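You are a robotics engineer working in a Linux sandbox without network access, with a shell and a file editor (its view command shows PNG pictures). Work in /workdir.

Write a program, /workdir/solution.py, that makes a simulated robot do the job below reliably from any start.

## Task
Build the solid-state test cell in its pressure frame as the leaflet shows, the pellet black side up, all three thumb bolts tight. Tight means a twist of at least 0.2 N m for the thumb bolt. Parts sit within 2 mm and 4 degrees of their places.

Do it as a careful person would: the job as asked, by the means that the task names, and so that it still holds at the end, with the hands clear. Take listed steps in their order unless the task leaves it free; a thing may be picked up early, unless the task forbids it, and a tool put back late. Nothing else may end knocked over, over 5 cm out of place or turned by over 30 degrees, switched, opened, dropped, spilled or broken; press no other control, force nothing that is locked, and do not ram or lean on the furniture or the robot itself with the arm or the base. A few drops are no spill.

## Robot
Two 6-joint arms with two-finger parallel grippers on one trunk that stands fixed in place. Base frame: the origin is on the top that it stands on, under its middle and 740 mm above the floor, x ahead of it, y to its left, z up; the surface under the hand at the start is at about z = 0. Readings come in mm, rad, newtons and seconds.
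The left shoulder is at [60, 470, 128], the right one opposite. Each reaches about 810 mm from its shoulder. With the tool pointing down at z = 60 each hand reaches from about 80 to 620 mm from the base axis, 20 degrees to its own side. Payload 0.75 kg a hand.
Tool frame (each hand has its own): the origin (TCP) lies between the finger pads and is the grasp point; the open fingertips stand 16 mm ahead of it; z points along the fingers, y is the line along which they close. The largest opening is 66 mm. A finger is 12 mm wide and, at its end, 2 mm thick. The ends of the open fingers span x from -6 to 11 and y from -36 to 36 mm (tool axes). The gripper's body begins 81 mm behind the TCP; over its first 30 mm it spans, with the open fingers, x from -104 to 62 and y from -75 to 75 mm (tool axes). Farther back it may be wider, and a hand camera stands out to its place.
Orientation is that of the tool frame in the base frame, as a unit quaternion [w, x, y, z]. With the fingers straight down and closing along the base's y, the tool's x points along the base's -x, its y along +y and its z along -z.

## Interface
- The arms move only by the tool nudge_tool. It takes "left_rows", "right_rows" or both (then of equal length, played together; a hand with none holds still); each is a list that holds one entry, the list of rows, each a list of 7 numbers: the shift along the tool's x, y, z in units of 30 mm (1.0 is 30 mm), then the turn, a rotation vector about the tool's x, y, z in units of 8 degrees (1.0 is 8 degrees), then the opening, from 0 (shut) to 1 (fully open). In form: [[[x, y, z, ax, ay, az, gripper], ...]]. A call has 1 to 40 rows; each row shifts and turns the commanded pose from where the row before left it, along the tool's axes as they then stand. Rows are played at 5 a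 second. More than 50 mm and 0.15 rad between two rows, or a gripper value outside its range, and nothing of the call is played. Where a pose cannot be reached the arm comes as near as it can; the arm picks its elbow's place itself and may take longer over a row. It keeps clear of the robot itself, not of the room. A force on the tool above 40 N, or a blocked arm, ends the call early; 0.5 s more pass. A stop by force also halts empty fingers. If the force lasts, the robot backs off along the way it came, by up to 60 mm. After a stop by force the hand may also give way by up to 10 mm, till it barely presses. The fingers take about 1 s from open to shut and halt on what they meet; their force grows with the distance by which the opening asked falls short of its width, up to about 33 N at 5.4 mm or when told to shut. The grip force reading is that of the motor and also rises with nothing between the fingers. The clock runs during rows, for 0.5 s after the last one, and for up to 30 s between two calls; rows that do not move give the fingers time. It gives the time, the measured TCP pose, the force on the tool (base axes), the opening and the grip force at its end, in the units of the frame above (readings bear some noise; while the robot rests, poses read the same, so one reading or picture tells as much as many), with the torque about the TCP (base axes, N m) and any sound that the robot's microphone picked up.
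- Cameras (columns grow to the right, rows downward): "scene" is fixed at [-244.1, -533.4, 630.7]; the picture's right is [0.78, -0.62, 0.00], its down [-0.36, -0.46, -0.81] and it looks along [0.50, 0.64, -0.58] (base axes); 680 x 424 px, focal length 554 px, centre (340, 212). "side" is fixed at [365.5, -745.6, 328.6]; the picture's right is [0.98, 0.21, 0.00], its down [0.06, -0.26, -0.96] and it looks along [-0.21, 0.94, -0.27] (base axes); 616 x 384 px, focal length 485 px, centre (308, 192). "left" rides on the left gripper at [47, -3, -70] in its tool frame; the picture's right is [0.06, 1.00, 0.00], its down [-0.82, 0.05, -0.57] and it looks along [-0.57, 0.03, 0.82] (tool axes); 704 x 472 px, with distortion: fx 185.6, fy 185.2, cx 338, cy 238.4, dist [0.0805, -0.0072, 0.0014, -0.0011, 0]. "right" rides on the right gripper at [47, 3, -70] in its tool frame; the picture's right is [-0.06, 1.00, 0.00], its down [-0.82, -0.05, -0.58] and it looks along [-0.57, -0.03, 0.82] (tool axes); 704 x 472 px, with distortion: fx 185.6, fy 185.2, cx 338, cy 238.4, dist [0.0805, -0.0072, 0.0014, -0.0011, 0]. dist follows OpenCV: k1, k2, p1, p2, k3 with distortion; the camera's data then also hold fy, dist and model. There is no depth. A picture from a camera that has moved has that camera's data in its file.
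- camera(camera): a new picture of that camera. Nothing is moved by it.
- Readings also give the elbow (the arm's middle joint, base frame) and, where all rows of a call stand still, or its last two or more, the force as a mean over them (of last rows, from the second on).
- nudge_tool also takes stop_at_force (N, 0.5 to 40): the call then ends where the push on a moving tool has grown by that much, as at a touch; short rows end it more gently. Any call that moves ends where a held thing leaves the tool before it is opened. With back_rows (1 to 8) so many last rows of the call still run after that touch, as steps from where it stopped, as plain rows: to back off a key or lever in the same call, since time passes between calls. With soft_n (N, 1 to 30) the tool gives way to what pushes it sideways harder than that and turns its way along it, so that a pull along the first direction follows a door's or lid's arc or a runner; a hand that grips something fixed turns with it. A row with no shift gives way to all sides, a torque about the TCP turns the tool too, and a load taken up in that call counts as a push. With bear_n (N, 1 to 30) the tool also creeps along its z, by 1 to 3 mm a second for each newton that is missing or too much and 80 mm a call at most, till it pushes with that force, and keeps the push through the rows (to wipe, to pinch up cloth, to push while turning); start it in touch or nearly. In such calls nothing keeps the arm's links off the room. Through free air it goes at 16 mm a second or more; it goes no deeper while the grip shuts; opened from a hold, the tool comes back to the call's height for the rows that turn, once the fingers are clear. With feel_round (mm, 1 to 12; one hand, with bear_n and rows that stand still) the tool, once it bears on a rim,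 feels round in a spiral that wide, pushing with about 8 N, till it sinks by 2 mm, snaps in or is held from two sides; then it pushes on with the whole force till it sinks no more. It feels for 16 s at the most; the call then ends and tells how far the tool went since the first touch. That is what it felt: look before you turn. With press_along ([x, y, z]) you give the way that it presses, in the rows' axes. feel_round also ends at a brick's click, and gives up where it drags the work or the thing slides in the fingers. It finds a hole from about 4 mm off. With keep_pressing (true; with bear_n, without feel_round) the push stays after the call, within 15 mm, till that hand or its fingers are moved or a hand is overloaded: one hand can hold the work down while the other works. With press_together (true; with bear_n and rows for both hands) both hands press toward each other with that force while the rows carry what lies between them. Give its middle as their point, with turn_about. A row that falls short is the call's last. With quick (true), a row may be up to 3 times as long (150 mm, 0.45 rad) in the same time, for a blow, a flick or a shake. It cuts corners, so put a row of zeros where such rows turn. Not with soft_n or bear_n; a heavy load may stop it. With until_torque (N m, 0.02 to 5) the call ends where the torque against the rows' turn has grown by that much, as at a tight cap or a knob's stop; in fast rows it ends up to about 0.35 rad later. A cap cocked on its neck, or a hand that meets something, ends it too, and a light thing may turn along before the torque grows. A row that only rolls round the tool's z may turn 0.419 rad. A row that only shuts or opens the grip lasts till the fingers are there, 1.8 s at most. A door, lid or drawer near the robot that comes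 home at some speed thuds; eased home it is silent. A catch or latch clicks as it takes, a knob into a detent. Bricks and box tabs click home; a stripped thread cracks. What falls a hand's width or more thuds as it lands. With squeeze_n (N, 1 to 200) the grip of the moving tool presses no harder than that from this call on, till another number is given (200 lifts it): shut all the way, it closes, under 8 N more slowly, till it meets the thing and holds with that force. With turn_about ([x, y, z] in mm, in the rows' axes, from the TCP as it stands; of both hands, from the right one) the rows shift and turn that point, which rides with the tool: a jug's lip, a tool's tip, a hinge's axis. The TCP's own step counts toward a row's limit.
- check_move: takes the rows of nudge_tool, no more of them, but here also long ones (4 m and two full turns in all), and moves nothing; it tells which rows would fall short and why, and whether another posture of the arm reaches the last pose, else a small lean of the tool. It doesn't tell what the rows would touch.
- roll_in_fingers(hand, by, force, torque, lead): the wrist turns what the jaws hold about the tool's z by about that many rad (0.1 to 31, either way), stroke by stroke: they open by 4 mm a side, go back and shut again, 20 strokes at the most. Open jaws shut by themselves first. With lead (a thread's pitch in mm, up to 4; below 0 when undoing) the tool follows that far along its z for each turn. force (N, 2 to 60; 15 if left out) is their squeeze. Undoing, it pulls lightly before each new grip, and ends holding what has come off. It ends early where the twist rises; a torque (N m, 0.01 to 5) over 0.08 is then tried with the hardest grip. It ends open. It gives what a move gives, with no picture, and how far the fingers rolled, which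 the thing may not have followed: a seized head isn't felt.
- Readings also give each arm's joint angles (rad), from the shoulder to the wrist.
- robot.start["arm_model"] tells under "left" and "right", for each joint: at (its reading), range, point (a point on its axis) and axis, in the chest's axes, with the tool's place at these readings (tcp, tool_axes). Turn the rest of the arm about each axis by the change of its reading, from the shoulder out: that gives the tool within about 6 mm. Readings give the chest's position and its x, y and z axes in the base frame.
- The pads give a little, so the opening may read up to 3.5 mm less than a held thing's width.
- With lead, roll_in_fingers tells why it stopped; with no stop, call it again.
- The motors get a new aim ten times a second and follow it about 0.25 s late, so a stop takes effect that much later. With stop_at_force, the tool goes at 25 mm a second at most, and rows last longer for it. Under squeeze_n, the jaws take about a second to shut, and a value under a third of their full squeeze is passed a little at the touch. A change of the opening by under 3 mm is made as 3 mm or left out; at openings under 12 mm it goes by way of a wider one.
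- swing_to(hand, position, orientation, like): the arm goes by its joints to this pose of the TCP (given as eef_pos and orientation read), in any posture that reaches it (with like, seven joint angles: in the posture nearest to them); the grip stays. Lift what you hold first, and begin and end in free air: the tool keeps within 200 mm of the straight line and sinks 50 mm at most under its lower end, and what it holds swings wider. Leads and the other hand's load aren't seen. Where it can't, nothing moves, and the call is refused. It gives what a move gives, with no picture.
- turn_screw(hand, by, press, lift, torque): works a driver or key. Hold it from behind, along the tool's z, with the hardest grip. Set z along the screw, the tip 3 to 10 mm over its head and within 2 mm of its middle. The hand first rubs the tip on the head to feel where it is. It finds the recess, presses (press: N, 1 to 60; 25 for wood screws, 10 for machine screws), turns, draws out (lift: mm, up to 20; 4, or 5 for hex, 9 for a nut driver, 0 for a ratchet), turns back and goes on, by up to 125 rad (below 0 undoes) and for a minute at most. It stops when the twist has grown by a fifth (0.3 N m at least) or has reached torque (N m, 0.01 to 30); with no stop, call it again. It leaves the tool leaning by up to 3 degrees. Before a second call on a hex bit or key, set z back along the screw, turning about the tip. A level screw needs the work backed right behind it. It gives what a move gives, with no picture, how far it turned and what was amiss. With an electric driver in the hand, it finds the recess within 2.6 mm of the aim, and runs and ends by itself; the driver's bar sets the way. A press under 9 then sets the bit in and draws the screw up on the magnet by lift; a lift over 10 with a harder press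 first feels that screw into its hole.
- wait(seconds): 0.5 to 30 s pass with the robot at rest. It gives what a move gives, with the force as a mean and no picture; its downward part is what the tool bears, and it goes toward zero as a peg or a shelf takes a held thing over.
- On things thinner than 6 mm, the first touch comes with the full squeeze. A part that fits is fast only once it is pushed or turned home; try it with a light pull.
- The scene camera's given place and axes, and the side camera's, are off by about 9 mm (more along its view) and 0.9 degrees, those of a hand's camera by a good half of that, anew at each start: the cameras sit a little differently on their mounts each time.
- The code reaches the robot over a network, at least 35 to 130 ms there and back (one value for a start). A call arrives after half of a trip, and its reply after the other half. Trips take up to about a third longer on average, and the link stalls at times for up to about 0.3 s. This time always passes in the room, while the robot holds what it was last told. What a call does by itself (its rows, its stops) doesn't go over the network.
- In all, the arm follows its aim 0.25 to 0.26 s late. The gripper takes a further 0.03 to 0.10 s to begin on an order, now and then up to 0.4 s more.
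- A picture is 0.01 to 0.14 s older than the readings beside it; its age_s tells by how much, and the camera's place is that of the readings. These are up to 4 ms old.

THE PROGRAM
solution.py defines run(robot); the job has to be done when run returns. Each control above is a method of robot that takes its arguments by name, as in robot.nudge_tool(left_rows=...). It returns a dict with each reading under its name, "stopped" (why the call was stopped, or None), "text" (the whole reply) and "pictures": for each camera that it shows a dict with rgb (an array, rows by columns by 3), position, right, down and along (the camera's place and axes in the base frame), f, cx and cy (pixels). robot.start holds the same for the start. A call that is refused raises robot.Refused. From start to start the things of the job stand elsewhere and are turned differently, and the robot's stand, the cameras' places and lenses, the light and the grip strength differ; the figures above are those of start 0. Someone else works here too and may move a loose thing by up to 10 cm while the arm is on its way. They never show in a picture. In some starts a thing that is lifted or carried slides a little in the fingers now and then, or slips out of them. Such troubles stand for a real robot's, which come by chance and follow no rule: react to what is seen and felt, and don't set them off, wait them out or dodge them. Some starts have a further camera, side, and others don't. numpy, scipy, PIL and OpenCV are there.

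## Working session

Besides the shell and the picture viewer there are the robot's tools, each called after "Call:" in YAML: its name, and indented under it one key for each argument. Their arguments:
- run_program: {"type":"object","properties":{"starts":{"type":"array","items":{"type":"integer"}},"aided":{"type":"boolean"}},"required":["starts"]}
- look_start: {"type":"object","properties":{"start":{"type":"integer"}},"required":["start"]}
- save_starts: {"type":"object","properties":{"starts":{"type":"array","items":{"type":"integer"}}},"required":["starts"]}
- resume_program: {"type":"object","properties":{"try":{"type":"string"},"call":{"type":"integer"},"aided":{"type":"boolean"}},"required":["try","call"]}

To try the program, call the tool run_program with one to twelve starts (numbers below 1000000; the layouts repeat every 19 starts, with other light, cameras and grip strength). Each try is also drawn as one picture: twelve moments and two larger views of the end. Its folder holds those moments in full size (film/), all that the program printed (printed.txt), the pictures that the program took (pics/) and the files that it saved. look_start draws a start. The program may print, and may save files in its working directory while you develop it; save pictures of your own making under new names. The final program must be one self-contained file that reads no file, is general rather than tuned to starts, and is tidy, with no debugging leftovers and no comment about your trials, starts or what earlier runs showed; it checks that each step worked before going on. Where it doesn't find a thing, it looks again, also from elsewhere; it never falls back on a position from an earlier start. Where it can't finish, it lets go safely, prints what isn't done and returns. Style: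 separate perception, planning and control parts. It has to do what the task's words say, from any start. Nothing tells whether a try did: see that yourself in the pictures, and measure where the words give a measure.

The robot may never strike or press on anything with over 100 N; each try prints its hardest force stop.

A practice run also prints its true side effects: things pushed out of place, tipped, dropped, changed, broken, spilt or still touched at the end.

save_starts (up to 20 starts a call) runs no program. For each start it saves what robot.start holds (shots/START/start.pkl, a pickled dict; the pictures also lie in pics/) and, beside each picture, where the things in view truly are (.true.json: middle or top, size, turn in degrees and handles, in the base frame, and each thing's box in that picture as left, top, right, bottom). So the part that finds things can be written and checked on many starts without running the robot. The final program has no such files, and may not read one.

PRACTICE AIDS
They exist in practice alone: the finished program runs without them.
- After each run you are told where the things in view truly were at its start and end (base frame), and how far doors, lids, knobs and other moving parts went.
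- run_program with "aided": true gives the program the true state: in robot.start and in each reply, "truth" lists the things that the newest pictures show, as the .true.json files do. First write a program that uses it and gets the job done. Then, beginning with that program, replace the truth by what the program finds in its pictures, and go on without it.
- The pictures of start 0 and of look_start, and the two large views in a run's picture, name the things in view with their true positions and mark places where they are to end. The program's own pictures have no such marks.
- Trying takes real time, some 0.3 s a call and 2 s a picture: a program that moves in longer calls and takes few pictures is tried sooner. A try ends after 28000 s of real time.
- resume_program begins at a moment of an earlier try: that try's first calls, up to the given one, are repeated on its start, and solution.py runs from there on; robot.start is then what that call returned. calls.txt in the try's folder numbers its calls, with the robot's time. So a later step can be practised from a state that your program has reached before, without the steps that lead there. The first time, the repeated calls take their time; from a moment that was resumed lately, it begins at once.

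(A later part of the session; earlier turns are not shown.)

```bash
cd /workdir; ls runs | tail -15; ls runs/035_start113; wc -l runs/035_start113/notes.txt; cat runs/035_start113/printed.txt | tail -30
```

```text
032_start98
033_start98
034_start104
035_start100
035_start102
035_start108
035_start109
035_start113
035_start117
035_start118
035_start122
035_start123
035_start130
035_start144
035_start97
calls.txt
film
film.png
log.pkl
notes.txt
pics
printed.txt
solution.py
196 runs/035_start113/notes.txt
trouble: the left arm was stopped: stopped in row 23 (left hand): the held thing left the tool; the commanded pose is now the measured one
trouble: the pellet is not where it was
trouble: the pellet is not where it was
trouble: the pellet is not where it was
trouble: the pellet is not where it was
trouble: the pellet is not where it was
trouble: the pellet is not where it was
trouble: the pellet is not where it was
trouble: the pellet is not where it was
Stopped because the pellet is not where it was. Not done: fit the pellet, fit the upper seal ring, fit the brass piston, fit the black cap, fit the spacer sleeve, fit the spacer sleeve, fit the spacer sleeve, fit the pressure plate, fit the thumb bolt, fit the thumb bolt, fit the thumb bolt, tighten a thumb bolt, tighten a thumb bolt, tighten a thumb bolt.
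```

```bash
cd /workdir; wc -l src/*.py; cat src/90_job.py
```

```text
     8 src/00_head.py
   114 src/10_geometry.py
    78 src/20_kinematics.py
   178 src/30_picture.py
   242 src/40_shapes.py
   128 src/45_parts.py
    83 src/50_calibration.py
   359 src/60_search.py
   267 src/70_planning.py
   294 src/75_transfers.py
   243 src/80_control.py
   163 src/85_scout.py
   550 src/90_job.py
  2707 total


# =====================================================================
# Control: handling the parts
# =====================================================================

SEEKING = [(0, 0), (0, 0), (1, 0), (-1, 0), (0, 1), (0, -1), (0, 0), (1.2, 1.2), (-1.2, -1.2), (1.2, -1.2), (-1.2, 1.2),
           (2.4, 0), (-2.4, 0), (0, 2.4), (0, -2.4)]


class Fitter:
    """Takes parts and puts them down, watching each move with the hand's camera."""

    def __init__(self, scout):
        self.scout, self.arms, self.world = scout, scout.arms, scout.world

    def sight(self, arm, thing, place, reach, height_doubt):
        """Measures a part that is expected at a place. The height found holds the arm's own error there."""
        picture = arm.look()
        fit = see_loose(picture, thing, place, self.world, reach, height_doubt)
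        if reach < 5 and (fit.points < 10 or fit.support < 0.4 or (fit.support < 0.6 and apart(fit.pose.p, place.p) > 4.0)):
            return Fit(place)
        if fit.support < 0.4 or (reach > 5 and fit.support < 0.7 and LOOKS[thing.kind.shape].likeness([picture], fit.pose) < 0.15):
            raise Missing(thing)
        thing.pose = Pose(at_height(fit.pose.p, thing.pose.p[2]), fit.pose.R)
        return fit

    def take(self, grip):
        try:
            self.grasp(grip)
        except OutOfReach:
            grip.thing.berth += 4.0
            raise
        grip.arm.rise(lift_off(grip.kind))
        if grip.kind.shape is RING:
            self.watch_hold(grip.arm)

    def grasp(self, grip):
        arm, thing, kind = grip.arm, grip.thing, grip.kind
        place = planned = thing.pose

        def tool(height=0.0):
            return grip.tool(place, place.yaw - planned.yaw).shifted(UP * height)

        doubt = 0.3 if kind.thin else 0.7 + 1.5 * yaw_and_lean(tool())[1] ** 2
        gap = tool().apply(FINGER_HULL[:2])[:, 2].min() - floor_under(tool().apply(PINCH), self.world.solids([thing]))
        by_feel = kind.thin or gap < 3.0
        thing.grips_tried.append((arm, grip.yaw, grip.lean))
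        self.scout.visit(arm, [])
        arm.travel(tool(lift_off(kind)))
        place = self.sight(arm, thing, place, 15.0 if thing.holder is None else 8.0, doubt).pose
        arm.set_fingers(spread(kind))
        arm.follow([straight(arm.tool, tool(lift_off(kind))), straight(tool(lift_off(kind)), tool(5.0 if by_feel else 2.0))], 50.0)
        if by_feel:
            place, doubt = thing.pose, 0.3
            place = place.shifted(UP * (arm.feel_floor(tool(-gap)) + max(0.0, 0.4 - gap)))
            arm.glide(tool(0.5))
        arm.settle(tool(0.5), 1.0, tries=4)
        place = self.sight(arm, thing, place, 3.0, doubt).pose
        for tries_left in range(5 * kind.thin, -1, -1):        # the arm wanders a little while the fingers shut
            arm.settle(tool(), 0.7, tries=10 if by_feel else 7, height_tolerance=0.5 if by_feel else 1.3)
            if kind.shut:
                arm.pinch(kind.squeeze, kind.shut)
            else:
                arm.shut_fingers(200.0 if place.fallen else kind.squeeze)
            if not tries_left or (abs(arm.miss(tool(), PINCH)[2]) < 1.0 and not arm.slipped):
                break
            arm.set_fingers(spread(kind))
        fit = self.sight(arm, thing, place, 3.0, min(doubt, 0.7))
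        arm.hold = Hold(thing, kind, arm.tool.inverse() @ fit.pose, fit.support, arm.tool)
        if not arm.gripped:
            arm.hold = None
            raise Missing(thing)

    def watch_hold(self, arm):
        """A picture, in which the held part is measured anew. A ring is too soft to be felt in the fingers."""
        picture = arm.look()
        fit = see_held(picture, arm.hold, self.world)
        arm.slipped |= arm.hold.kind.shape is RING and not shows_ring(picture, fit.pose)
        if not arm.gripped:
            raise Trouble("the %s has left the fingers" % arm.hold.kind.name)
        if fit.support > 0.45:
            arm.hold.update(picture.tool.inverse() @ fit.pose)
        return picture

    def watch_from_above(self, arm, over):
        """Measures the part that is held over a place. A bolt is moved aside for that: its tip doesn't show over a hole."""
        hold, pictures = arm.hold, []
        if hold.kind is not Kinds.bolt:
            return self.watch_hold(arm)
        arm.rise(over.p[2] - (arm.tool @ hold.pose).p[2])
        tool = carrying(arm, over)
        for aside in (tool.shifted(side * tool.R[:, 1]) for side in (13.0, -13.0)):
            if yaw_and_lean(tool)[1] > -10 * DEG and arm.planner.reaches(aside):
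                arm.glide(aside)
                pictures.append(self.watch_hold(arm))
        if pictures:
            hold.pose = hold.anchor = see_bolt_tip(pictures, hold.pose)
        arm.glide(carrying(arm, over))
        return pictures[-1] if pictures else self.watch_hold(arm)

    def watch_frame(self, picture, hold=None):
        """The base as this picture has it."""
        base = see_base(picture, self.world, hold)
        if base is not None:
            self.world.move_base(base)
        return base or self.world.base

    def watch_mates(self, picture, base, kind, hold=None):
        """Measures the fitted parts that centre a kind of part anew. False if they don't show."""
        mates = self.world.fitted(*kind.mates)
        if not mates:
            return True
        expected = Pose(mates[0].fitted.p * [0.6, 0.6, 1.0], mates[0].fitted.R)
        fit = see_fitted(picture, mates, base @ expected, self.world, hold, 0.7)
        if fit.support < 0.5 or fit.points < 45:
            return False
        for mate in mates:
            mate.fitted = settled(base.inverse() @ fit.pose, mate.kind.seat)
        return True

    def centred(self, kind, spot):
        """A spot in the frame, moved along with the parts that centre this kind of part."""
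        mates = self.world.fitted(*kind.mates)
        return mates[0].fitted.apply(spot) if mates else spot

    def aim_point(self, picture, hold, spot):
        """Where in this picture the held part has to enter the frame."""
        base = self.watch_frame(picture, hold)
        self.watch_mates(picture, base, hold.kind, hold)
        return base @ Pose(at_height(self.centred(hold.kind, spot), hold.kind.entry))

    def insert(self, transfer, spot):
        arm, thing, kind = transfer.grip.arm, transfer.grip.thing, transfer.grip.kind
        over = self.world.base @ Pose(at_height(spot, kind.entry + HOVER))
        thing.bound_for = spot
        arm.travel(transfer.tool(over))
        entry = self.seek(arm, over, kind.entry - kind.release, lambda picture: self.aim_point(picture, arm.hold, spot))
        self.let_go(arm)
        if not self.check_seat(thing, [arm.look()], self.world.base.local(entry.p)):
            raise Missing(thing)

    def seek(self, arm, over, depth, find_entry):
        """Lowers the held part into its place, trying a little to each side where it stands on a rim."""
        hold, kind = arm.hold, arm.hold.kind
        picture = self.watch_from_above(arm, over)
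        entry = find_entry(picture)
        for count, offset in enumerate(SEEKING):
            if kind is Kinds.bolt and count % 3 == 1:
                entry = find_entry(self.watch_from_above(arm, over))
            tool = carrying(arm, entry.shifted(rot_z(arm.tool.yaw) @ np.r_[offset, 0.0] * kind.play))
            if (entry.inverse() @ tool @ hold.pose).tilt > (5.0 if kind is Kinds.bolt else 2.5) * DEG:
                raise Trouble("the %s hangs askew in the fingers" % kind.name)
            self.feed(arm, tool, depth)
            picture = self.watch_hold(arm)
            entry, part = find_entry(picture), picture.tool @ hold.pose
            is_in = depth + part.p[2] - entry.p[2] < min(3.0, 0.55 * depth)
            if kind is Kinds.upper_ring:        # the fingertips may meet the rim before it has sunk
                is_in = apart(part.p, entry.p) < (1.2 if is_in else 0.6)
            if is_in and (kind is not Kinds.pellet or self.drop_in(arm)):
                return entry
        raise Trouble("the %s won't go in" % kind.name)

    def feed(self, arm, tool, depth):
        """From just above a pose down by depth, or until the held part meets something."""
        point = arm.hold.pose.p
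        arm.rise(tool.apply(point)[2] + 2.0 - lowest(arm.hold.kind.shape, arm.tool @ arm.hold.pose))
        arm.glide(tool.shifted(UP * 3.0), 30.0)
        arm.settle(tool.shifted(UP * 2.5), 0.5 * arm.hold.kind.play, point)
        if depth > 14.0:
            mouth = 8.0 if depth < 40.0 else 18.0
            if arm.lower(tool.shifted(-UP * mouth), point) > 2.0:
                return
            if depth > 40.0:
                arm.glide(tool.shifted(-UP * (depth - 10.0)), 30.0)
            if arm.lower(tool.shifted(-UP * (depth - 4.0)), point, 2.5) > 2.0:
                return
        arm.lower(tool.shifted(-UP * (depth + 2.5 * (arm.hold.kind is not Kinds.pellet))), point)

    def drop_in(self, arm):
        """Lets the pellet fall down the bore, and feels for it. The fingertips have no more room there."""
        arm.relax()
        arm.set_fingers(arm.opening + 3.4)
        arm.shut_fingers(arm.hold.kind.squeeze)
        return not arm.gripped

    def let_go(self, arm):
        thing, kind = arm.hold.thing, arm.hold.kind
        thing.pose, thing.holder, thing.grips_tried = settled(arm.tool @ arm.hold.pose), None, []
        if arm.gripped:
            arm.relax()
            arm.set_fingers(kind.width + 10.0)
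        arm.hold = None
        arm.rise(lift_off(kind))
        arm.set_fingers(OPEN)

    def check_seat(self, thing, pictures, place):
        """True if the part sits at its place in the frame. A ring that may have stuck on the stem is helped down."""
        if self.shows_seated(thing, pictures, place):
            return True
        return thing.kind is Kinds.lower_ring and any(
            self.shows_seated(thing, [self.comb(grip)], place) for grip in plan_combing(self.arms, self.world, thing))

    def comb(self, grip):
        """Runs the fingertips down beside the piston's stem. Returns a picture from above, after that."""
        arm, kind = grip.arm, grip.kind

        def tool(height):
            stem = self.world.base.apply(at_height(self.centred(kind, CENTRE), height))
            return gripping(kind, Pose(stem), grip.yaw, grip.lean)

        self.scout.visit(arm, [])
        arm.travel(tool(kind.entry + HOVER))
        picture = arm.look()
        self.watch_mates(picture, self.watch_frame(picture), kind)
        arm.set_fingers(17.5)
        arm.glide(tool(kind.entry + 8.0), 30.0)
        arm.settle(tool(kind.entry + 7.0), 0.7)
        arm.lower(tool(kind.seat + RING.height + 1.5), PINCH, 2.0)
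        arm.set_fingers(spread(kind))
        arm.rise(lift_off(kind))
        arm.set_fingers(OPEN)
        return arm.look()

    def shows_seated(self, thing, pictures, place):
        """True if the part sits at its place in the frame; looks from elsewhere too, if these pictures leave a doubt."""
        before, thing.fitted = thing.pose, Pose(at_height(place, thing.kind.seat))
        self.world.move_base(self.world.base)
        if not any(self.seated(picture, thing) for picture in pictures):
            seen = [self.seated(picture, thing) for picture in self.scout.look_round(thing.pose.p, 170.0, 3)]
            if sum(seen) <= len(seen) / 2:
                thing.pose, thing.fitted = before, None
        return thing.fitted is not None

    def seated(self, picture, thing):
        base = self.watch_frame(picture)
        mates_show = self.watch_mates(picture, base, thing.kind)
        if thing.kind is Kinds.pellet:
            return mates_show and shows_pellet(picture, base.apply(at_height(self.centred(thing.kind, CENTRE), Kinds.brass_piston.seat)))
        fit = see_fitted(picture, [thing], base @ thing.fitted, self.world, None, 2.0)
        found = base.inverse() @ fit.pose
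        if (fit.support < 0.45 or apart(found.p, self.centred(thing.kind, thing.bound_for)) > 1.4 + thing.kind.play
                or found.tilt > 4 * DEG or (thing.kind.shape is RING and not shows_ring(picture, fit.pose))):
            return False
        thing.fitted = settled(found, thing.kind.seat)
        return True

    def missing_sleeves(self):
        """The fitted sleeves that views from the side show to be gone."""
        world, supports = self.world, {sleeve: [] for sleeve in self.world.fitted(SLEEVE)}
        for picture in self.scout.look_round(at_height(world.base.p, 60.0), 210.0, 3, (35, 50)):
            base = self.watch_frame(picture)
            for sleeve, found in supports.items():
                fit = see_fitted(picture, [sleeve], base @ sleeve.fitted, world, None, 2.0)
                found += [fit.support] * (fit.points >= 25)
        return [sleeve for sleeve, found in supports.items() if max(found, default=1.0) < 0.4]

    def set_down(self, arm, place, tool, depth=0.0):
        """Puts the held part down outside the frame, with about this pose of the tool; it sinks by depth into a holder."""
        hold, entry = arm.hold, place.shifted(UP * depth)
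        arm.travel(tool.shifted(UP * (depth + HOVER)))
        if depth:
            self.seek(arm, entry.shifted(UP * HOVER), depth, lambda picture: entry)
        else:
            self.watch_hold(arm)
            arm.feel_floor(carrying(arm, entry), hold.pose.p)
        self.let_go(arm)
        hold.thing.pose = Pose(at_height(hold.thing.pose.p, place.p[2]), place.R if place.fallen else hold.thing.pose.R)

    def put_down(self, arm):
        """Sets the held part down on whatever lies under it."""
        hold, part = arm.hold, arm.tool @ arm.hold.pose
        height = lowest(hold.kind.shape, part) - floor_under(part.p, self.world.solids([hold.thing]))
        arm.feel_floor(arm.tool.shifted(-UP * max(height, 0.0)), hold.pose.p)
        self.let_go(arm)

    def put_back(self, arm):
        """Takes the held part back to where it came from, or sets it down after that has failed twice."""
        hold, thing, holder, tried = arm.hold, arm.hold.thing, arm.hold.thing.holder, arm.hold.thing.grips_tried
        hold.returns += 1
        if hold.returns > 2:
            return self.put_down(arm)
        over_frame = BASE.distance(self.world.base.local((arm.tool @ hold.pose).p)[None, :2])[0] < 0
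        arm.rise(max(thing.kind.entry + HOVER - (arm.tool @ hold.pose).p[2], 5.0) if over_frame else 15.0)
        self.set_down(arm, thing.pose, hold.taken_at, RACK.height - thing.pose.p[2] if holder is RACK else 0.0)
        thing.holder, thing.bound_for, thing.grips_tried = holder, None, tried

    def rake(self, raking):
        """Draws a part nearer in short pulls, so that it doesn't drift aside, and puts the sleeve back."""
        arm, part, away = raking.grip.arm, raking.part, heading(raking.yaw)
        (above, low), goal = raking.tools()[:2], raking.start - raking.pull * away

        def behind(shift):
            return carrying(arm, raking.sleeve(part.pose.p + shift))

        self.take(raking.grip)
        arm.travel(above)
        self.watch_hold(arm)
        for farther in (0.0, 4.0, 8.0):
            arm.glide(behind(farther * away).shifted(above.p - low.p))
            if arm.lower(behind(farther * away), arm.hold.pose.p, 2.5) < 2.0:
                break
            arm.rise(10.0)
        for _ in range(int(raking.pull / 25.0) + 2):
            fit = see_loose(self.watch_hold(arm), part, part.pose, self.world, 9.0, 1.5)
            part.pose = settled(fit.pose, 0.0) if fit.support > 0.5 else part.pose
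            pull = min((part.pose.p - goal) @ away, 25.0)
            if pull < 4.0:
                break
            arm.glide(behind(CENTRE))
            arm.glide(behind(-(pull + raking.SLACK) * away), 20.0)
            part.pose, part.grips_tried = part.pose.shifted(-pull * away), []
            arm.glide(behind(CENTRE))
        arm.rise(above.p[2] - low.p[2])
        self.put_back(arm)


class Turner:
    """Runs a bolt down stroke by stroke, then tightens it."""

    SNUG, TIGHT, PLENTY = 0.12, 0.31, 0.38      # N m; the reading holds some friction beside the bolt's 0.2

    def __init__(self, fitter, strokes):
        self.fitter, self.world = fitter, fitter.world
        self.strokes, self.arm, self.bolt = strokes, strokes.arm, strokes.bolt

    def tighten(self):
        arm, strokes = self.arm, self.strokes
        self.fitter.scout.visit(arm, [])
        arm.travel(strokes.tool(strokes.first).shifted(UP * 25))
        self.watch()
        arm.set_fingers(38.0)
        arm.glide(strokes.tool(strokes.first).shifted(UP * 1.5))
        for count in range(int(60.0 / (strokes.first - strokes.last))):
            self.take_hold(10.0, watch=count % 4 == 0)
            snug = arm.turn(strokes.arc(strokes.first, strokes.last), self.SNUG)
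            self.go_back()
            if snug and self.torque_up():
                break
        else:
            raise Trouble("a thumb bolt turns but doesn't get tight")
        arm.set_fingers(44.0)
        arm.rise(25.0)
        arm.set_fingers(OPEN)
        if self.watch() > BOLT_TIGHT + 2.5:
            raise Trouble("a thumb bolt is tight before it is down")

    def watch(self):
        """Measures the bolt's head anew; returns the height of its tip."""
        picture = self.arm.look()
        base = self.fitter.watch_frame(picture)
        fit = fit_pose(picture, BOLT, self.bolt.pose, [1.0, 1.0, 2.5, 0.002, 0.002, 0.001], 4.0,
                       self.world.blockers(self.bolt.pose.p, [self.bolt]))
        if fit.support > 0.5:
            self.bolt.pose = fit.pose
            self.bolt.fitted = Pose(at_height(self.bolt.fitted.p, base.local(fit.pose.p)[2]))
        return self.bolt.fitted.p[2]

    def take_hold(self, squeeze, watch):
        arm, strokes = self.arm, self.strokes
        if watch:
            self.watch()
        arm.settle(strokes.tool(strokes.first), 0.8, HUB, 4)
        arm.shut_fingers(squeeze)
        if not -4.0 < arm.opening - Kinds.bolt.width < 1.5:
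            raise Trouble("the fingers have missed a thumb bolt's head")

    def go_back(self):
        arm, strokes = self.arm, self.strokes
        arm.set_fingers(36.0)
        if strokes.lean:
            yaw = strokes.first + wrap(arm.tool.yaw - strokes.first)
            arm.follow([strokes.arc(yaw, strokes.first)], 170.0)
        else:
            arm.step(strokes.tool(strokes.first), HUB, learn=False)

    def torque_up(self):
        """Turns on in short steps with a hard grip. True once the twist is high enough."""
        arm, strokes, yaw, twist = self.arm, self.strokes, self.strokes.first, 0.0
        self.take_hold(200.0, watch=True)
        while twist < self.PLENTY and yaw > strokes.first - 0.5:
            yaw -= 0.03
            arm.step(strokes.tool(yaw), HUB, 4.0, learn=False)
            twist = max(twist, arm.reading("moment")[2])
        arm.relax()
        if twist < self.TIGHT:
            self.go_back()
        return twist >= self.TIGHT


# =====================================================================
# The job
# =====================================================================

class Job:
    TRIES = 9

    def __init__(self, robot):
        self.world, link = World(), Link(robot)
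        self.arms = [Arm(link, side, self.world) for side in ("left", "right")]
        self.scout = Scout(self.arms, self.world)
        self.fitter = Fitter(self.scout)
        self.to_fit, self.to_tighten, self.setbacks = list(LEAFLET_STEPS), len(BOLT_PLACES), 0

    def build(self):
        self.scout.survey()
        self.put_far_places_first()
        while self.to_fit:
            kind, spot = self.to_fit[0]
            self.persist(self.fit, kind, spot)
            del self.to_fit[0]
            print("fitted:", kind.name)
            if kind is Kinds.plate:
                self.persist(self.review_sleeves)
        for bolt in self.world.fitted(BOLT):
            self.persist(self.tighten, bolt)
            self.to_tighten -= 1
            print("tight: thumb bolt")
        make_room(self.arms)

    def put_far_places_first(self):
        """The places farthest from the rack get the first choice of sleeves and bolts."""
        rack, kinds = self.world.base.local(self.world.fixtures[RACK].p), [kind for kind, _ in self.to_fit]
        self.to_fit.sort(key=lambda step: (kinds.index(step[0]), -apart(step[1], rack)))

    def persist(self, step, *arguments):
        """Repeats a step, setting things right in between, until it tells that it is done."""
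        trouble = None
        for _ in range(self.TRIES):
            try:
                if trouble is not None:
                    trouble, last = None, trouble
                    self.recover(last)
                if step(*arguments):
                    return
            except Trouble as new:
                trouble = new
                print("trouble:", trouble)
        raise trouble or Trouble("a step doesn't come to an end")

    def fit(self, kind, spot):
        """Fits a part, or first brings it to where it is easier to take. True once it is fitted."""
        world, place = self.world, self.world.base @ Pose(at_height(spot, kind.seat))
        if any(thing.kind is kind and apart(thing.fitted.p, spot) < 10 for thing in world.fitted(kind.shape)):
            return True
        things = world.unfitted(kind)
        if not things:
            raise Trouble("no %s was found" % kind.name)
        plates = world.unfitted(Kinds.plate) if kind is Kinds.sleeve else []        # raking it in takes a spare sleeve
        if any(map(self.fetch_plate, plates)) or any(map(self.rake_in, plates + things)):
            return False
        groups = [[thing for thing in things if thing.pose.fallen == fallen] for fallen in (True, False)]
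        transfer = next(filter(None, (plan_next(self.arms, world, group, place) for group in groups if group)), None)
        if transfer is None:
            raise Trouble("no arm can bring the %s to its place" % kind.name)
        if transfer.place is not place:
            self.carry_aside(transfer)
            return False
        self.fitter.take(transfer.grip)
        self.fitter.insert(transfer, spot)
        return True

    def review_sleeves(self):
        """If the plate has swept a sleeve off, both count as not fitted."""
        gone = self.fitter.missing_sleeves()
        if gone:
            self.to_fit[:0] = [(Kinds.sleeve, sleeve.bound_for) for sleeve in gone] + [(Kinds.plate, CENTRE)]
            self.setbacks += 1
            for thing in gone + self.world.fitted(PLATE):
                thing.fitted = thing.bound_for = None
        return True

    def fetch_plate(self, plate):
        """Puts the plate where it is easy to take, if it lies on the cell or is hard to get at. True if that was done."""
        on_cell = plate.pose.p[2] > Kinds.cap.seat
        if not on_cell and can_take(self.arms, self.world, plate, fitting_leans(plate.kind)):
            return False
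        fetch = plan_fetch(self.arms, self.world, plate, self.world.base @ Pose(UP * Kinds.plate.seat))
        if on_cell and (fetch is None or self.setbacks > 2):
            raise Trouble("a spacer sleeve has fallen from under the plate")
        if fetch is not None:
            self.carry_aside(fetch)
        return fetch is not None

    def carry_aside(self, transfer):
        self.fitter.take(transfer.grip)
        self.fitter.set_down(transfer.grip.arm, transfer.place, transfer.tool(transfer.place))

    def rake_in(self, part):
        """Draws a loose part nearer if no hand gets hold of it where it stands. True if that was done."""
        most = 70 if len(part.grips_tried) < 3 else 58
        if part.kind not in LOOSE or part.pose.fallen or can_take(self.arms, self.world, part, leans_within(-20, most)):
            return False
        raking = plan_raking(self.arms, self.world, part)
        if raking is not None:
            self.fitter.rake(raking)
        return raking is not None

    def tighten(self, bolt):
        strokes = plan_strokes(self.arms, self.world, bolt)
        if strokes is None:
            raise Trouble("no arm has room to turn a thumb bolt")
        Turner(self.fitter, strokes).tighten()
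        return True

    def recover(self, trouble):
        for thing, point in self.free_hands():
            at_place = thing.bound_for is not None and apart(self.world.base.local(point), thing.bound_for) < 25.0
            if not (at_place and self.fitter.check_seat(thing, [], thing.bound_for)):
                thing.bound_for = None
                self.scout.find(thing, point)
        if isinstance(trouble, Missing) and trouble.what is BASE:
            self.scout.find_base()
        elif isinstance(trouble, Missing):
            trouble.what.bound_for = None
            self.scout.find(trouble.what, trouble.what.pose.p)

    def free_hands(self):
        """Puts back what the hands hold and lifts them clear. Returns the parts that have slipped out, and where."""
        lost = []
        for arm in self.arms:
            arm.relax()
            if arm.gripped:
                self.fitter.put_back(arm)
            elif arm.hold is not None:
                lost.append((arm.hold.thing, arm.tool.apply(PINCH)))
                arm.hold = None
            if arm.tool.p[2] < 190.0:
                arm.set_fingers(min(arm.opening + 10.0, OPEN))
                arm.rise(35.0)
        return lost

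    def give_up(self, trouble):
        for _ in range(4):
            try:
                self.free_hands()
                make_room(self.arms)
                break
            except Trouble as further:
                print("trouble:", further)
        undone = ["fit the " + kind.name for kind, _ in self.to_fit] + ["tighten a thumb bolt"] * self.to_tighten
        print("Stopped because %s. Not done: %s." % (trouble, ", ".join(undone) or "clear the hands"))


def run(robot):
    job = Job(robot)
    try:
        job.build()
    except Trouble as trouble:
        job.give_up(trouble)
```

```bash
cd /workdir; grep -n "" runs/035_start113/notes.txt | sed -n 95,196p | cut -c1-220; cat dev/zq.py; tail -60 runs/035_start113/calls.txt | head -5 | cut -c1-200
```

```text
95: 459   loose #69 [0.63, -0.38, 0.05] 0.93 51 
96: 463   loose #70 [0.73, -0.3, 0.05] 0.99 24 
97: 466   hold [3.64, 0.02, 18.43] 12.2 7.1
98: 471 STOP stopped in row 23 (left hand): the held thing left the tool; the commanded pose is now the measured one
99: 471 RECOVER the left arm was stopped: stopped in row 23 (left hand): the held thing left the tool; the commanded pose is now the measured one
100: 495   base #73 [-0.16, 0.37, -0.1, 0.03]
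101: 495   fitted cell body [-0.33, 0.43, 42.92] 0.1 0.81 294
102: 495   base #73 [0.35, -0.31, 0.3, -0.06]
103: 495   fitted cell body [-0.34, 0.43, 43.07] 0.06 0.81 335
104: 495   base #73 [-0.09, 0.06, -0.32, 0.06]
105: 495   fitted cell body [-0.45, 0.61, 42.43] 0.09 0.84 298
106: 495 SEAT pellet False
107: 513   search 98 14.0 0.05 [199.79, -83.82, 0.0]
108: 513   search 6 6 0.12 [377.58, -49.46, 0.0]
109: 513   search 6 6 0.1 [402.27, 101.97, 14.0]
110: 513   search 6 6 0.83 [287.96, -77.84, 21.0]
111: 513   search 6 6 0.14 [405.29, -189.12, 27.0]
112: 513 found pellet [287.96, -77.84, 21.0] tilt 0.0 yaw -0.0 middle [287.96, -77.84, 24.0] near [295.99, -34.77, 118.36]
113: 513 TAKE pellet right 0 [287.96, -77.84, 21.0] 0
114: 530   loose #77 [-1.98, -2.06, -0.01] 0.67 53 [-0.29, 0.09, -0.14]
115: 543   floor -0.2 8.9
116: 546   loose #78 [0.71, -1.75, -0.13] 0.63 51 
117: 569   loose #79 [0.0, 0.0, 0.0] 0.0 0 
118: 569 RECOVER the pellet is not where it was
119: 589   search 6 6 0.18 [404.52, -166.33, 0.0]
120: 589   search 6 6 0.0 [190.44, -126.28, 14.0]
121: 589   search 6 6 0.72 [263.93, -7.71, 21.0]
122: 589   search 6 6 0.17 [386.52, -214.99, 27.0]
123: 589 found pellet [286.94, -79.38, 21.0] tilt 0.0 yaw -0.0 middle [286.94, -79.38, 24.0] near [286.69, -81.64, 21.0]
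124: 589 TAKE pellet right 0 [286.94, -79.38, 21.0] 0
125: 594   loose #83 [-0.24, -2.81, -0.05] 0.68 53 [-0.71, 0.1, -0.14]
126: 605   floor -0.1 10.3
127: 606   loose #84 [-0.3, -0.04, -0.11] 0.64 51 
128: 628   loose #85 [0.0, 0.0, 0.0] 0.0 0 
129: 628 RECOVER the pellet is not where it was
130: 647   search 6 6 0.2 [405.07, -166.83, 0.0]
131: 647   search 6 6 0.0 [190.68, -124.11, 14.0]
132: 647   search 6 6 0.68 [263.92, -7.63, 21.0]
133: 647   search 6 6 0.17 [387.35, -190.94, 27.0]
134: 647 found pellet [287.55, -80.85, 21.0] tilt 0.0 yaw 0.0 middle [287.55, -80.85, 24.0] near [286.39, -82.23, 21.0]
135: 647 TAKE pellet right 8 [287.55, -80.85, 21.0] 0
136: 654   loose #89 [-2.06, 0.01, 0.02] 0.63 51 [-0.5, 0.09, -0.14]
137: 664   floor 0.17 4.8
138: 665   loose #90 [-0.27, -2.43, 0.05] 0.51 50 
139: 670   loose #91 [0.0, 0.0, 0.0] 0.0 0 
140: 670 RECOVER the pellet is not where it was
141: 689   search 6 6 0.2 [405.93, -167.51, 0.0]
142: 689   search 6 6 0.01 [186.5, -129.87, 14.0]
143: 689   search 6 6 0.74 [262.94, -6.74, 21.0]
144: 689   search 6 6 0.18 [386.57, -217.03, 27.0]
145: 689 found pellet [286.69, -80.54, 21.0] tilt 0.0 yaw -0.0 middle [286.69, -80.54, 24.0] near [285.21, -83.26, 21.0]
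146: 689 TAKE pellet right 8 [286.69, -80.54, 21.0] 0
147: 695   loose #95 [-0.48, -1.15, 0.07] 0.7 52 [-0.24, 0.08, -0.12]
148: 705   floor 0.24 6.7
149: 706   loose #96 [1.63, -0.41, 0.03] 0.64 50 
150: 717   loose #97 [0.0, 0.0, 0.0] 0.0 0 
151: 717 RECOVER the pellet is not where it was
152: 737   search 6 6 0.43 [394.22, -180.81, 0.0]
153: 737   search 6 6 0.0 [185.44, -126.94, 14.0]
154: 737   search 6 6 0.76 [339.56, -23.92, 21.0]
155: 737   search 6 6 0.19 [386.48, -217.12, 27.0]
156: 737 found pellet [287.63, -80.34, 21.0] tilt 0.0 yaw 0.0 middle [287.62, -80.34, 24.0] near [287.84, -82.11, 21.0]
157: 737 TAKE pellet right 0 [287.63, -80.34, 21.0] 0
158: 743   loose #101 [-1.51, 0.22, 0.01] 0.7 52 [-0.28, 0.1, -0.14]
159: 754   floor -0.04 9.1
160: 756   loose #102 [0.35, -1.79, -0.04] 0.52 51 
161: 761   loose #103 [0.0, 0.0, 0.0] 0.0 0 
162: 761 RECOVER the pellet is not where it was
163: 780   search 6 6 0.14 [399.26, -167.05, 0.0]
164: 780   search 6 6 0.0 [186.74, -129.26, 14.0]
165: 780   search 6 6 0.82 [288.3, -79.76, 21.0]
166: 780   search 6 6 0.18 [386.47, -216.85, 27.0]
167: 780 found pellet [288.3, -79.76, 21.0] tilt 0.0 yaw -0.0 middle [288.3, -79.76, 24.0] near [286.47, -81.9, 21.0]
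168: 780 TAKE pellet right 8 [288.3, -79.76, 21.0] 0
169: 786   loose #107 [-2.03, -1.28, 0.06] 0.68 52 [-0.23, 0.08, -0.14]
170: 796   floor 0.26 8.5
171: 798   loose #108 [0.35, -1.28, 0.02] 0.63 50 
172: 803   loose #109 [0.0, 0.0, 0.0] 0.0 0 
173: 803 RECOVER the pellet is not where it was
174: 823   search 6 6 0.37 [395.59, -180.72, 0.0]
175: 823   search 6 6 0.0 [185.0, -126.7, 14.0]
176: 823   search 6 6 0.8 [286.83, -79.2, 21.0]
177: 823   search 6 6 0.17 [387.74, -190.94, 27.0]
178: 823 found pellet [286.83, -79.2, 21.0] tilt 0.0 yaw -0.0 middle [286.83, -79.2, 24.0] near [286.62, -82.33, 21.0]
179: 823 TAKE pellet right 8 [286.83, -79.2, 21.0] 0
180: 830   loose #113 [-1.32, -1.11, -0.02] 0.58 51 [-0.6, 0.08, -0.14]
181: 840   floor 0.23 6.2
182: 842   loose #114 [0.53, -0.85, 0.08] 0.58 50 
183: 846   loose #115 [0.0, 0.0, 0.0] 0.0 0 
184: 846 RECOVER the pellet is not where it was
185: 865   search 6 6 0.18 [404.68, -167.77, 0.0]
186: 865   search 6 6 0.0 [181.89, -123.52, 14.0]
187: 865   search 6 6 0.74 [262.77, -7.84, 21.0]
188: 865   search 6 6 0.17 [386.94, -191.07, 27.0]
189: 865 found pellet [286.8, -78.73, 21.0] tilt 0.0 yaw -0.0 middle [286.8, -78.73, 24.0] near [286.04, -81.16, 21.0]
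190: 865 TAKE pellet right -8 [286.8, -78.73, 21.0] 0
191: 878   loose #119 [0.88, 1.32, -0.04] 0.85 55 [-0.65, 0.1, -0.14]
192: 890   floor 0.04 5.3
193: 892   loose #120 [0.3, -0.04, 0.1] 0.76 52 
194: 895   loose #121 [0.0, 0.0, 0.0] 0.0 0 
195: 895 GIVE UP the pellet is not where it was
196: 906 END
# zq.py RUN half x y z n... : zoom on a point
exec(open('/workdir/dev/load.py').read())
run,half=sys.argv[1],int(sys.argv[2]); pt=np.array(list(map(float,sys.argv[3:6]))); ns=list(map(int,sys.argv[6:]))
ims=[zoom(p,pt,half,400,'%d %s'%(p.e['n'],p.tag)) for p in run_pictures(run,lambda e:e['n'] in ns)]
sheet(ims,min(3,len(ims)),'/workdir/tmp/z.png')
690 834.3 s swing_to
691 835.1 s nudge_tool
692 835.8 s swing_to
693 836.6 s swing_to
694 837.4 s swing_to
```

```bash
cd /workdir; cat src/85_scout.py; sed -n 1,128p src/45_parts.py
```

```text
# =====================================================================
# Control: looking for things
# =====================================================================

SURE = 0.5          # a search has found its thing from this support on


def make_room(arms, working=None):
    """Parks every arm but the working one."""
    for arm in arms:
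        if arm is not working and np.linalg.norm(arm.tool.p - arm.planner.parking.p) > 60:
            arm.travel(arm.planner.parking)


class Scout:
    """Moves the hand cameras about, and keeps the world and the arms' calibrations up to date."""

    def __init__(self, arms, world):
        self.arms, self.world, self.taken = arms, world, []

    def visit(self, arm, tools):
        make_room(self.arms, arm)
        if arm.hold is None and arm.grip < OPEN:
            arm.set_fingers(OPEN)
        pictures = []
        for tool in tools:
            if arm.planner.route(arm.tool, tool, arm.opening, arm.hold) is not None:
                arm.travel(tool)
                pictures.append(arm.look())
        return pictures

    def survey(self):
        """Finds everything on the table, and the arms' errors."""
        for arm in self.arms:
            self.see_fingers(arm)
        for round_ in range(3):
            for arm in self.arms:
                self.taken += [(arm.calibration, picture) for picture in self.visit(arm, arm.planner.overview(round_))]
            self.take_stock()
            if len(self.world.things) == len(LEAFLET_STEPS) and LEAFLET in self.world.fixtures:
                break
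        if self.world.base is None or RACK not in self.world.fixtures:
            raise Trouble("the frame's base or the rack can't be found")
        for arm in reversed(self.arms):
            self.taken += [(arm.calibration, picture) for picture in self.visit(arm, arm.planner.base_views())]
        self.calibrate(8.0, 3.0)
        for thing in self.world.things:
            fit = recognise(self.pictures, thing.kind.shape, thing.pose, self.world.solids([thing]))
            thing.pose = fit.pose if fit.support > SURE else thing.pose
        self.world.clutter, self.taken = clutter(self.pictures, self.world.cloud()), []

    @property
    def pictures(self):
        return [picture for _, picture in self.taken]

    def see_fingers(self, arm):
        for opening in (40.0, OPEN):
            arm.set_fingers(opening)
            picture = arm.look()
            fit = find_fingertips(picture)
            if fit.support > 0.6:
                arm.calibration.note_fingers(picture, fit)
        calibrate([arm.calibration], Pose(CENTRE))

    def calibrate(self, *searches):
        """Sights the base anew in all pictures, ever more narrowly, and fits the arms' errors to that."""
        for reach in searches:
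            for arm in self.arms:
                arm.calibration.base_sightings = []
            blockers = self.world.blockers(self.world.base.p, [BASE])
            for calibration, picture in self.taken:
                fit = fit_pose(picture, BASE, self.world.base, [0.6 * reach] * 3 + [0.015 + 0.0015 * reach] * 3, reach, blockers)
                if fit.support > 0.7 and fit.support * fit.points > 60:
                    calibration.note_base(picture, fit)
            self.solve()

    def solve(self):
        self.world.move_base(calibrate([arm.calibration for arm in self.arms], self.world.base))
        for calibration, picture in self.taken:
            picture.tool, picture.mount = calibration.tool(picture.angles), calibration.mount
            picture.mask_fingers()

    def take_stock(self):
        world, pictures = self.world, self.pictures
        if world.base is None:
            for picture, fit in spot_base(pictures):
                self.taken[pictures.index(picture)][0].note_base(picture, fit)
                world.move_base(fit.pose)
            if world.base is None:
                return
            self.solve()
        self.calibrate(35.0, 15.0, 5.0)
        world.move_base(orient(pictures, world.base, 90 * DEG, [(SOCKET, place) for place in BOLT_PLACES]))
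        for holder, contents in CONTENTS.items():
            fit = Fit(None) if holder in world.fixtures else search(pictures, holder, TABLE, world.solids())
            if fit.support > SURE:
                pose = orient(pictures, fit.pose, 180 * DEG, [(kind.shape, place) for kind, place in contents])
                world.fixtures[holder] = pose
                world.things += [Thing(kind, pose @ Pose(place), holder) for kind, place in contents]
        fit = search_leaflet(pictures, world.solids([LEAFLET]))
        if fit.support > SURE:
            world.fixtures[LEAFLET] = fit.pose
        for kind in LOOSE:
            if not any(thing.kind is kind for thing in world.things):
                fit = search(pictures, kind.shape, TABLE, world.solids())
                if fit.support > SURE:
                    world.things.append(Thing(kind, fit.pose))

    def look_round(self, point, distance, count, leans=(0, 20, 35, 50)):
        """Pictures of the place round a point, by the arm that has the better views."""
        arms = [arm for arm in self.arms if arm.hold is not None] or self.arms
        views = [(arm, arm.planner.viewpoints(point, distance, count, leans, arm.hold)) for arm in arms]
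        arm, tools = max(views, key=lambda view: len(view[1]) - apart(view[0].tool.p, point) / 1000)
        return self.visit(arm, tools)

    def search_rounds(self, point):
        """Ever more pictures and wider regions round a point."""
        pictures = self.look_round(at_height(point, 20.0), 230.0, 3)
        yield pictures, around(point, 150.0)
        for round_ in range(2):
            for arm in self.arms:
                pictures = pictures + self.visit(arm, arm.planner.overview(round_))
            yield pictures, TABLE

    def find_base(self):
        world = self.world
        for pictures, region in self.search_rounds(world.base.p):
            fit = search(pictures, BASE, region, world.solids([BASE] + [thing for thing in world.things if thing.fitted]))
            if fit.support > SURE:
                world.move_base(Pose(fit.pose.p, rot_z(world.base.yaw + wrap(fit.pose.yaw - world.base.yaw, 90 * DEG))))
                return
        raise Trouble("the base can't be found again")

    def find(self, thing, near):
        """Looks for a part that was moved or has fallen, first near a point."""
        for pictures, region in self.search_rounds(near):
            if thing.holder is not None:
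                self.follow_holder(pictures, thing.holder, region)
            if self.locate(pictures, thing, region):
                return
        raise Trouble("the %s can't be found" % thing.kind.name)

    def follow_holder(self, pictures, holder, region):
        world, before = self.world, self.world.fixtures[holder]
        fit = search(pictures, holder, region, world.solids([holder] + [t for t in world.things if t.holder is holder]))
        if fit.support > SURE and apart(fit.pose.p, before.p) > 5.0:
            world.move_holder(holder, Pose(fit.pose.p, rot_z(before.yaw + wrap(fit.pose.yaw - before.yaw, 180 * DEG))))

    def locate(self, pictures, thing, region):
        """Where the part was before, else standing elsewhere, else fallen over; each has to show clearly better."""
        shape, solids = thing.kind.shape, self.world.solids([thing])
        floors = {0.0} | {float(round(pose.p[2] + other.height)) for other, pose in solids
                          if isinstance(other, Slab) or apart(pose.p, self.world.base.p) < 5}
        best = before = recognise(pictures, shape, thing.pose, solids)
        for method in (search,) if thing.kind.thin else (search, search_fallen):
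            if best.support < 0.85:
                fit = best_of(method(pictures, shape, region, solids, floor) for floor in floors)
                best = fit if fit.support > best.support + 0.1 * (best.support > SURE) else best
        if best.support > SURE:
            thing.pose, thing.holder = best.pose, thing.holder if best is before else None
        return best.support > SURE


# =====================================================================
# The parts and what is known about them
# =====================================================================

@dataclass(frozen=True)
class Kind:
    """What is known of a part beforehand. Heights are those of its underside, in mm."""

    name: str
    shape: object
    entry: float        # where it first meets the cell
    release: float      # as deep as the fingers can take it
    seat: float         # where it ends
    tips: float         # the fingertips hold it this far above its underside
    width: float        # and it is this wide there
    squeeze: float      # N
    mates: tuple = ()   # the shapes of the parts that centre it, if that is not the base
    play: float = 0.8   # it still finds its way in from this far off
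    shut: float = 0.0   # a soft part is held by closing the fingers just this far
    askew: float = 0.0  # the hand is turned by this much from the axis of a lying part

    @property
    def thin(self):
        return self.shape.height < 10.0


class Kinds:
    cup = Kind("white cup", CUP, 21.0, 17.0, 17.0, 6.0, 40.0, 15.0)
    steel_piston = Kind("steel piston", STEEL_PISTON, 31.0, 27.0, 27.0, 20.0, 13.0, 20.0, (CUP,))
    lower_ring = Kind("lower seal ring", RING, 65.0, 39.0, 39.0, -0.3, 22.0, 3.0, (STEEL_PISTON,), shut=20.9)
    body = Kind("cell body", BODY, 65.0, 43.0, 43.0, 18.0, 30.0, 15.0, (STEEL_PISTON,))
    jacket = Kind("steel jacket", JACKET, 81.0, 49.0, 49.0, 8.0, 40.0, 20.0, (BODY,))
    pellet = Kind("pellet", PELLET, 78.6, 76.2, 65.0, 2.4, 13.0, 6.0, (BODY, JACKET))
    upper_ring = Kind("upper seal ring", RING, 81.0, 79.6, 78.2, 1.4, 22.0, 3.0, (BODY, JACKET), shut=20.9)
    brass_piston = Kind("brass piston", BRASS_PISTON, 82.5, 71.0, 71.0, 14.0, 32.0, 20.0, (BODY, JACKET))
    cap = Kind("black cap", CAP, 95.0, 91.0, 91.0, 4.0, 40.0, 15.0, (BRASS_PISTON,))
    sleeve = Kind("spacer sleeve", SLEEVE, 21.0, 15.5, 15.5, 72.0, 14.0, 20.0)
    plate = Kind("pressure plate", PLATE, 106.5, 101.0, 101.0, 17.0, 18.0, 30.0)
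    bolt = Kind("thumb bolt", BOLT, 115.0, 14.3, 14.3, 110.5, 26.0, 20.0, (PLATE,), 2.5)


CENTRE = np.zeros(3)
LOOSE = [Kinds.plate, Kinds.jacket, Kinds.cap, Kinds.cup, Kinds.body, Kinds.brass_piston, Kinds.steel_piston]
CONTENTS = {RACK: [(Kinds.sleeve, (x, -25.0, 8.0)) for x in (-52.0, 0.0, 52.0)]
                  + [(Kinds.bolt, (x, 23.0, 3.5)) for x in (-52.0, 0.0, 52.0)],
            TRAY: [(Kinds.pellet, (-21.5, 0.0, 22.0)), (Kinds.upper_ring, (22.5, 0.0, 22.0)),
                   (Kinds.lower_ring, (68.5, 0.0, 22.0))]}
LEAFLET_STEPS = ([(kind, CENTRE) for kind in (Kinds.cup, Kinds.steel_piston, Kinds.lower_ring, Kinds.body, Kinds.jacket,
                                              Kinds.pellet, Kinds.upper_ring, Kinds.brass_piston, Kinds.cap)]
                 + [(Kinds.sleeve, place) for place in BOLT_PLACES] + [(Kinds.plate, CENTRE)]
                 + [(Kinds.bolt, place) for place in BOLT_PLACES])


class Trouble(Exception):
    """A step went wrong."""


class OutOfReach(Trouble):
    """An arm has fallen short of its aim."""


class Missing(Trouble):
    """A part, or the base, is not where it was expected."""

    def __init__(self, what):
        super().__init__("the %s is not where it was" % ("base" if what is BASE else what.kind.name))
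        self.what = what


class Thing:
    """One part, where it was last seen. Once it is fitted, its pose is kept relative to the base."""

    def __init__(self, kind, pose, holder=None):
        self.kind, self.pose, self.holder = kind, pose, holder
        self.bound_for, self.fitted = None, None
        self.grips_tried, self.berth = [], 0.0      # for this part the hand keeps that much farther from its arm's foot

    def distrust(self, arm, yaw, lean):
        """Grows with each grip like this one that has not brought the part away."""
        return 0.25 * sum(other is arm and abs(wrap(yaw - its_yaw)) < 0.4 and abs(lean - its_lean) < 0.1
                          for other, its_yaw, its_lean in self.grips_tried) ** 2


class World:
    """All that is known to stand on the table."""

    def __init__(self):
        self.base, self.things, self.fixtures, self.clutter = None, [], {}, np.zeros((0, 3))
        self.robot, self.keep_out = [(MAST_FOOT, Pose(CENTRE))], []
        self.mast = [circle(38.0, z, (-0.25 * z, 0.0), 10.0)[0] for z in range(55, 500, 15)] + [circle(51.0, 40.0)[0]]

    def add_arm(self, shoulder):
        self.robot.append((ARM_FOOT, Pose(at_height(shoulder, 0.0))))
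        self.keep_out += [(98.0 if z < 120 else 101.0, z, shoulder) for z in range(40, 153, 16)]

    def move_base(self, pose):
        self.base = settled(pose, 0.0)
        for thing in self.things:
            if thing.fitted is not None:
                thing.pose = self.base @ thing.fitted

    def move_holder(self, shape, pose):
        for thing in self.things:
            if thing.holder is shape:
                thing.pose = pose @ self.fixtures[shape].inverse() @ thing.pose
        self.fixtures[shape] = pose

    def fitted(self, *shapes):
        return [thing for shape in shapes for thing in self.things if thing.fitted is not None and thing.kind.shape is shape]

    def unfitted(self, kind):
        return [thing for thing in self.things if thing.kind is kind and thing.fitted is None]

    def solids(self, without=()):
        """Shape and pose of everything."""
        known = list(self.fixtures.items()) + ([] if self.base is None else [(BASE, self.base)])
        return (self.robot + [(shape, pose) for shape, pose in known if shape not in without]
                + [(thing.kind.shape, thing.pose) for thing in self.things if thing not in without])

    def blockers(self, point, without=()):
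        return [(shape, pose) for shape, pose in self.solids(without) if apart(pose.p, point) < shape.radius + 130]

    def cloud(self, without=(), berth=0.0):
        """Points on all that a hand has to keep clear of."""
        feet = [circle(radius + berth, z, shoulder, 10.0)[0] for radius, z, shoulder in self.keep_out]
        return np.vstack(self.mast + feet + [pose.apply(shape.surface) for shape, pose in self.solids(without)])
```

```bash
cd /workdir; grep -n "" runs/035_start113/notes.txt | sed -n 84,99p | cut -c1-220; python3 dev/zq.py 035_start113 30 289 -37 81 71 72 73 74 75 76 77 81 82; ls runs/035_start113/pics | sed -n 138,160p
```

```text
84: 427   feed 32.0 26 end -31.4(0.1,0.5)4N | 1.4(3.2,1.5)-0 1.9(1.3,1.2)-1 2.0(0.6,0.3)-2 2.3(0.6,0.3)-2 2.4(0.6,0.3)-2 2.4(1.2,-0.8)-0 3.5(0.2,-0.9)-1 3.8(0.7,0.3)-1 3.0(0.1,0.4)-2 -0.2(-0.1,0.5)-1 -3.1(-0.3,0.7)-1 -3.
85: 427   held #66 [0.04, 0.01, 0.37] [0.12, 0.99, -0.0] 0.74 65 z 49.34
86: 427   base #66 [-0.07, 0.04, 0.34, -0.05]
87: 427   fitted cell body [0.01, 0.31, 43.06] 0.11 0.77 136
88: 433   base #67 [0.13, 0.1, 0.18, -0.05]
89: 433   fitted cell body [-0.41, 0.41, 42.94] 0.06 0.91 135
90: 433   fitted steel jacket [-0.26, 0.54, 48.61] 0.11 0.76 93
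91: 433 SEAT steel jacket True
92: 433 TAKE pellet left 4 [420.28, 216.15, 22.0] 0
93: 439   loose #68 [0.38, -0.14, -0.09] 0.89 51 [-0.9, 0.11, -0.09]
94: 454   floor -1.32 7.5
95: 459   loose #69 [0.63, -0.38, 0.05] 0.93 51 
96: 463   loose #70 [0.73, -0.3, 0.05] 0.99 24 
97: 466   hold [3.64, 0.02, 18.43] 12.2 7.1
98: 471 STOP stopped in row 23 (left hand): the held thing left the tool; the commanded pose is now the measured one
99: 471 RECOVER the left arm was stopped: stopped in row 23 (left hand): the held thing left the tool; the commanded pose is now the measured one
361_left.png
390_left.json
390_left.png
396_left.json
396_left.png
399_left.json
399_left.png
424_left.json
424_left.png
427_left.json
427_left.png
440_left.json
440_left.png
443_left.json
443_left.png
446_left.json
446_left.png
450_left.json
450_left.png
453_left.json
453_left.png
456_left.json
456_left.png
```

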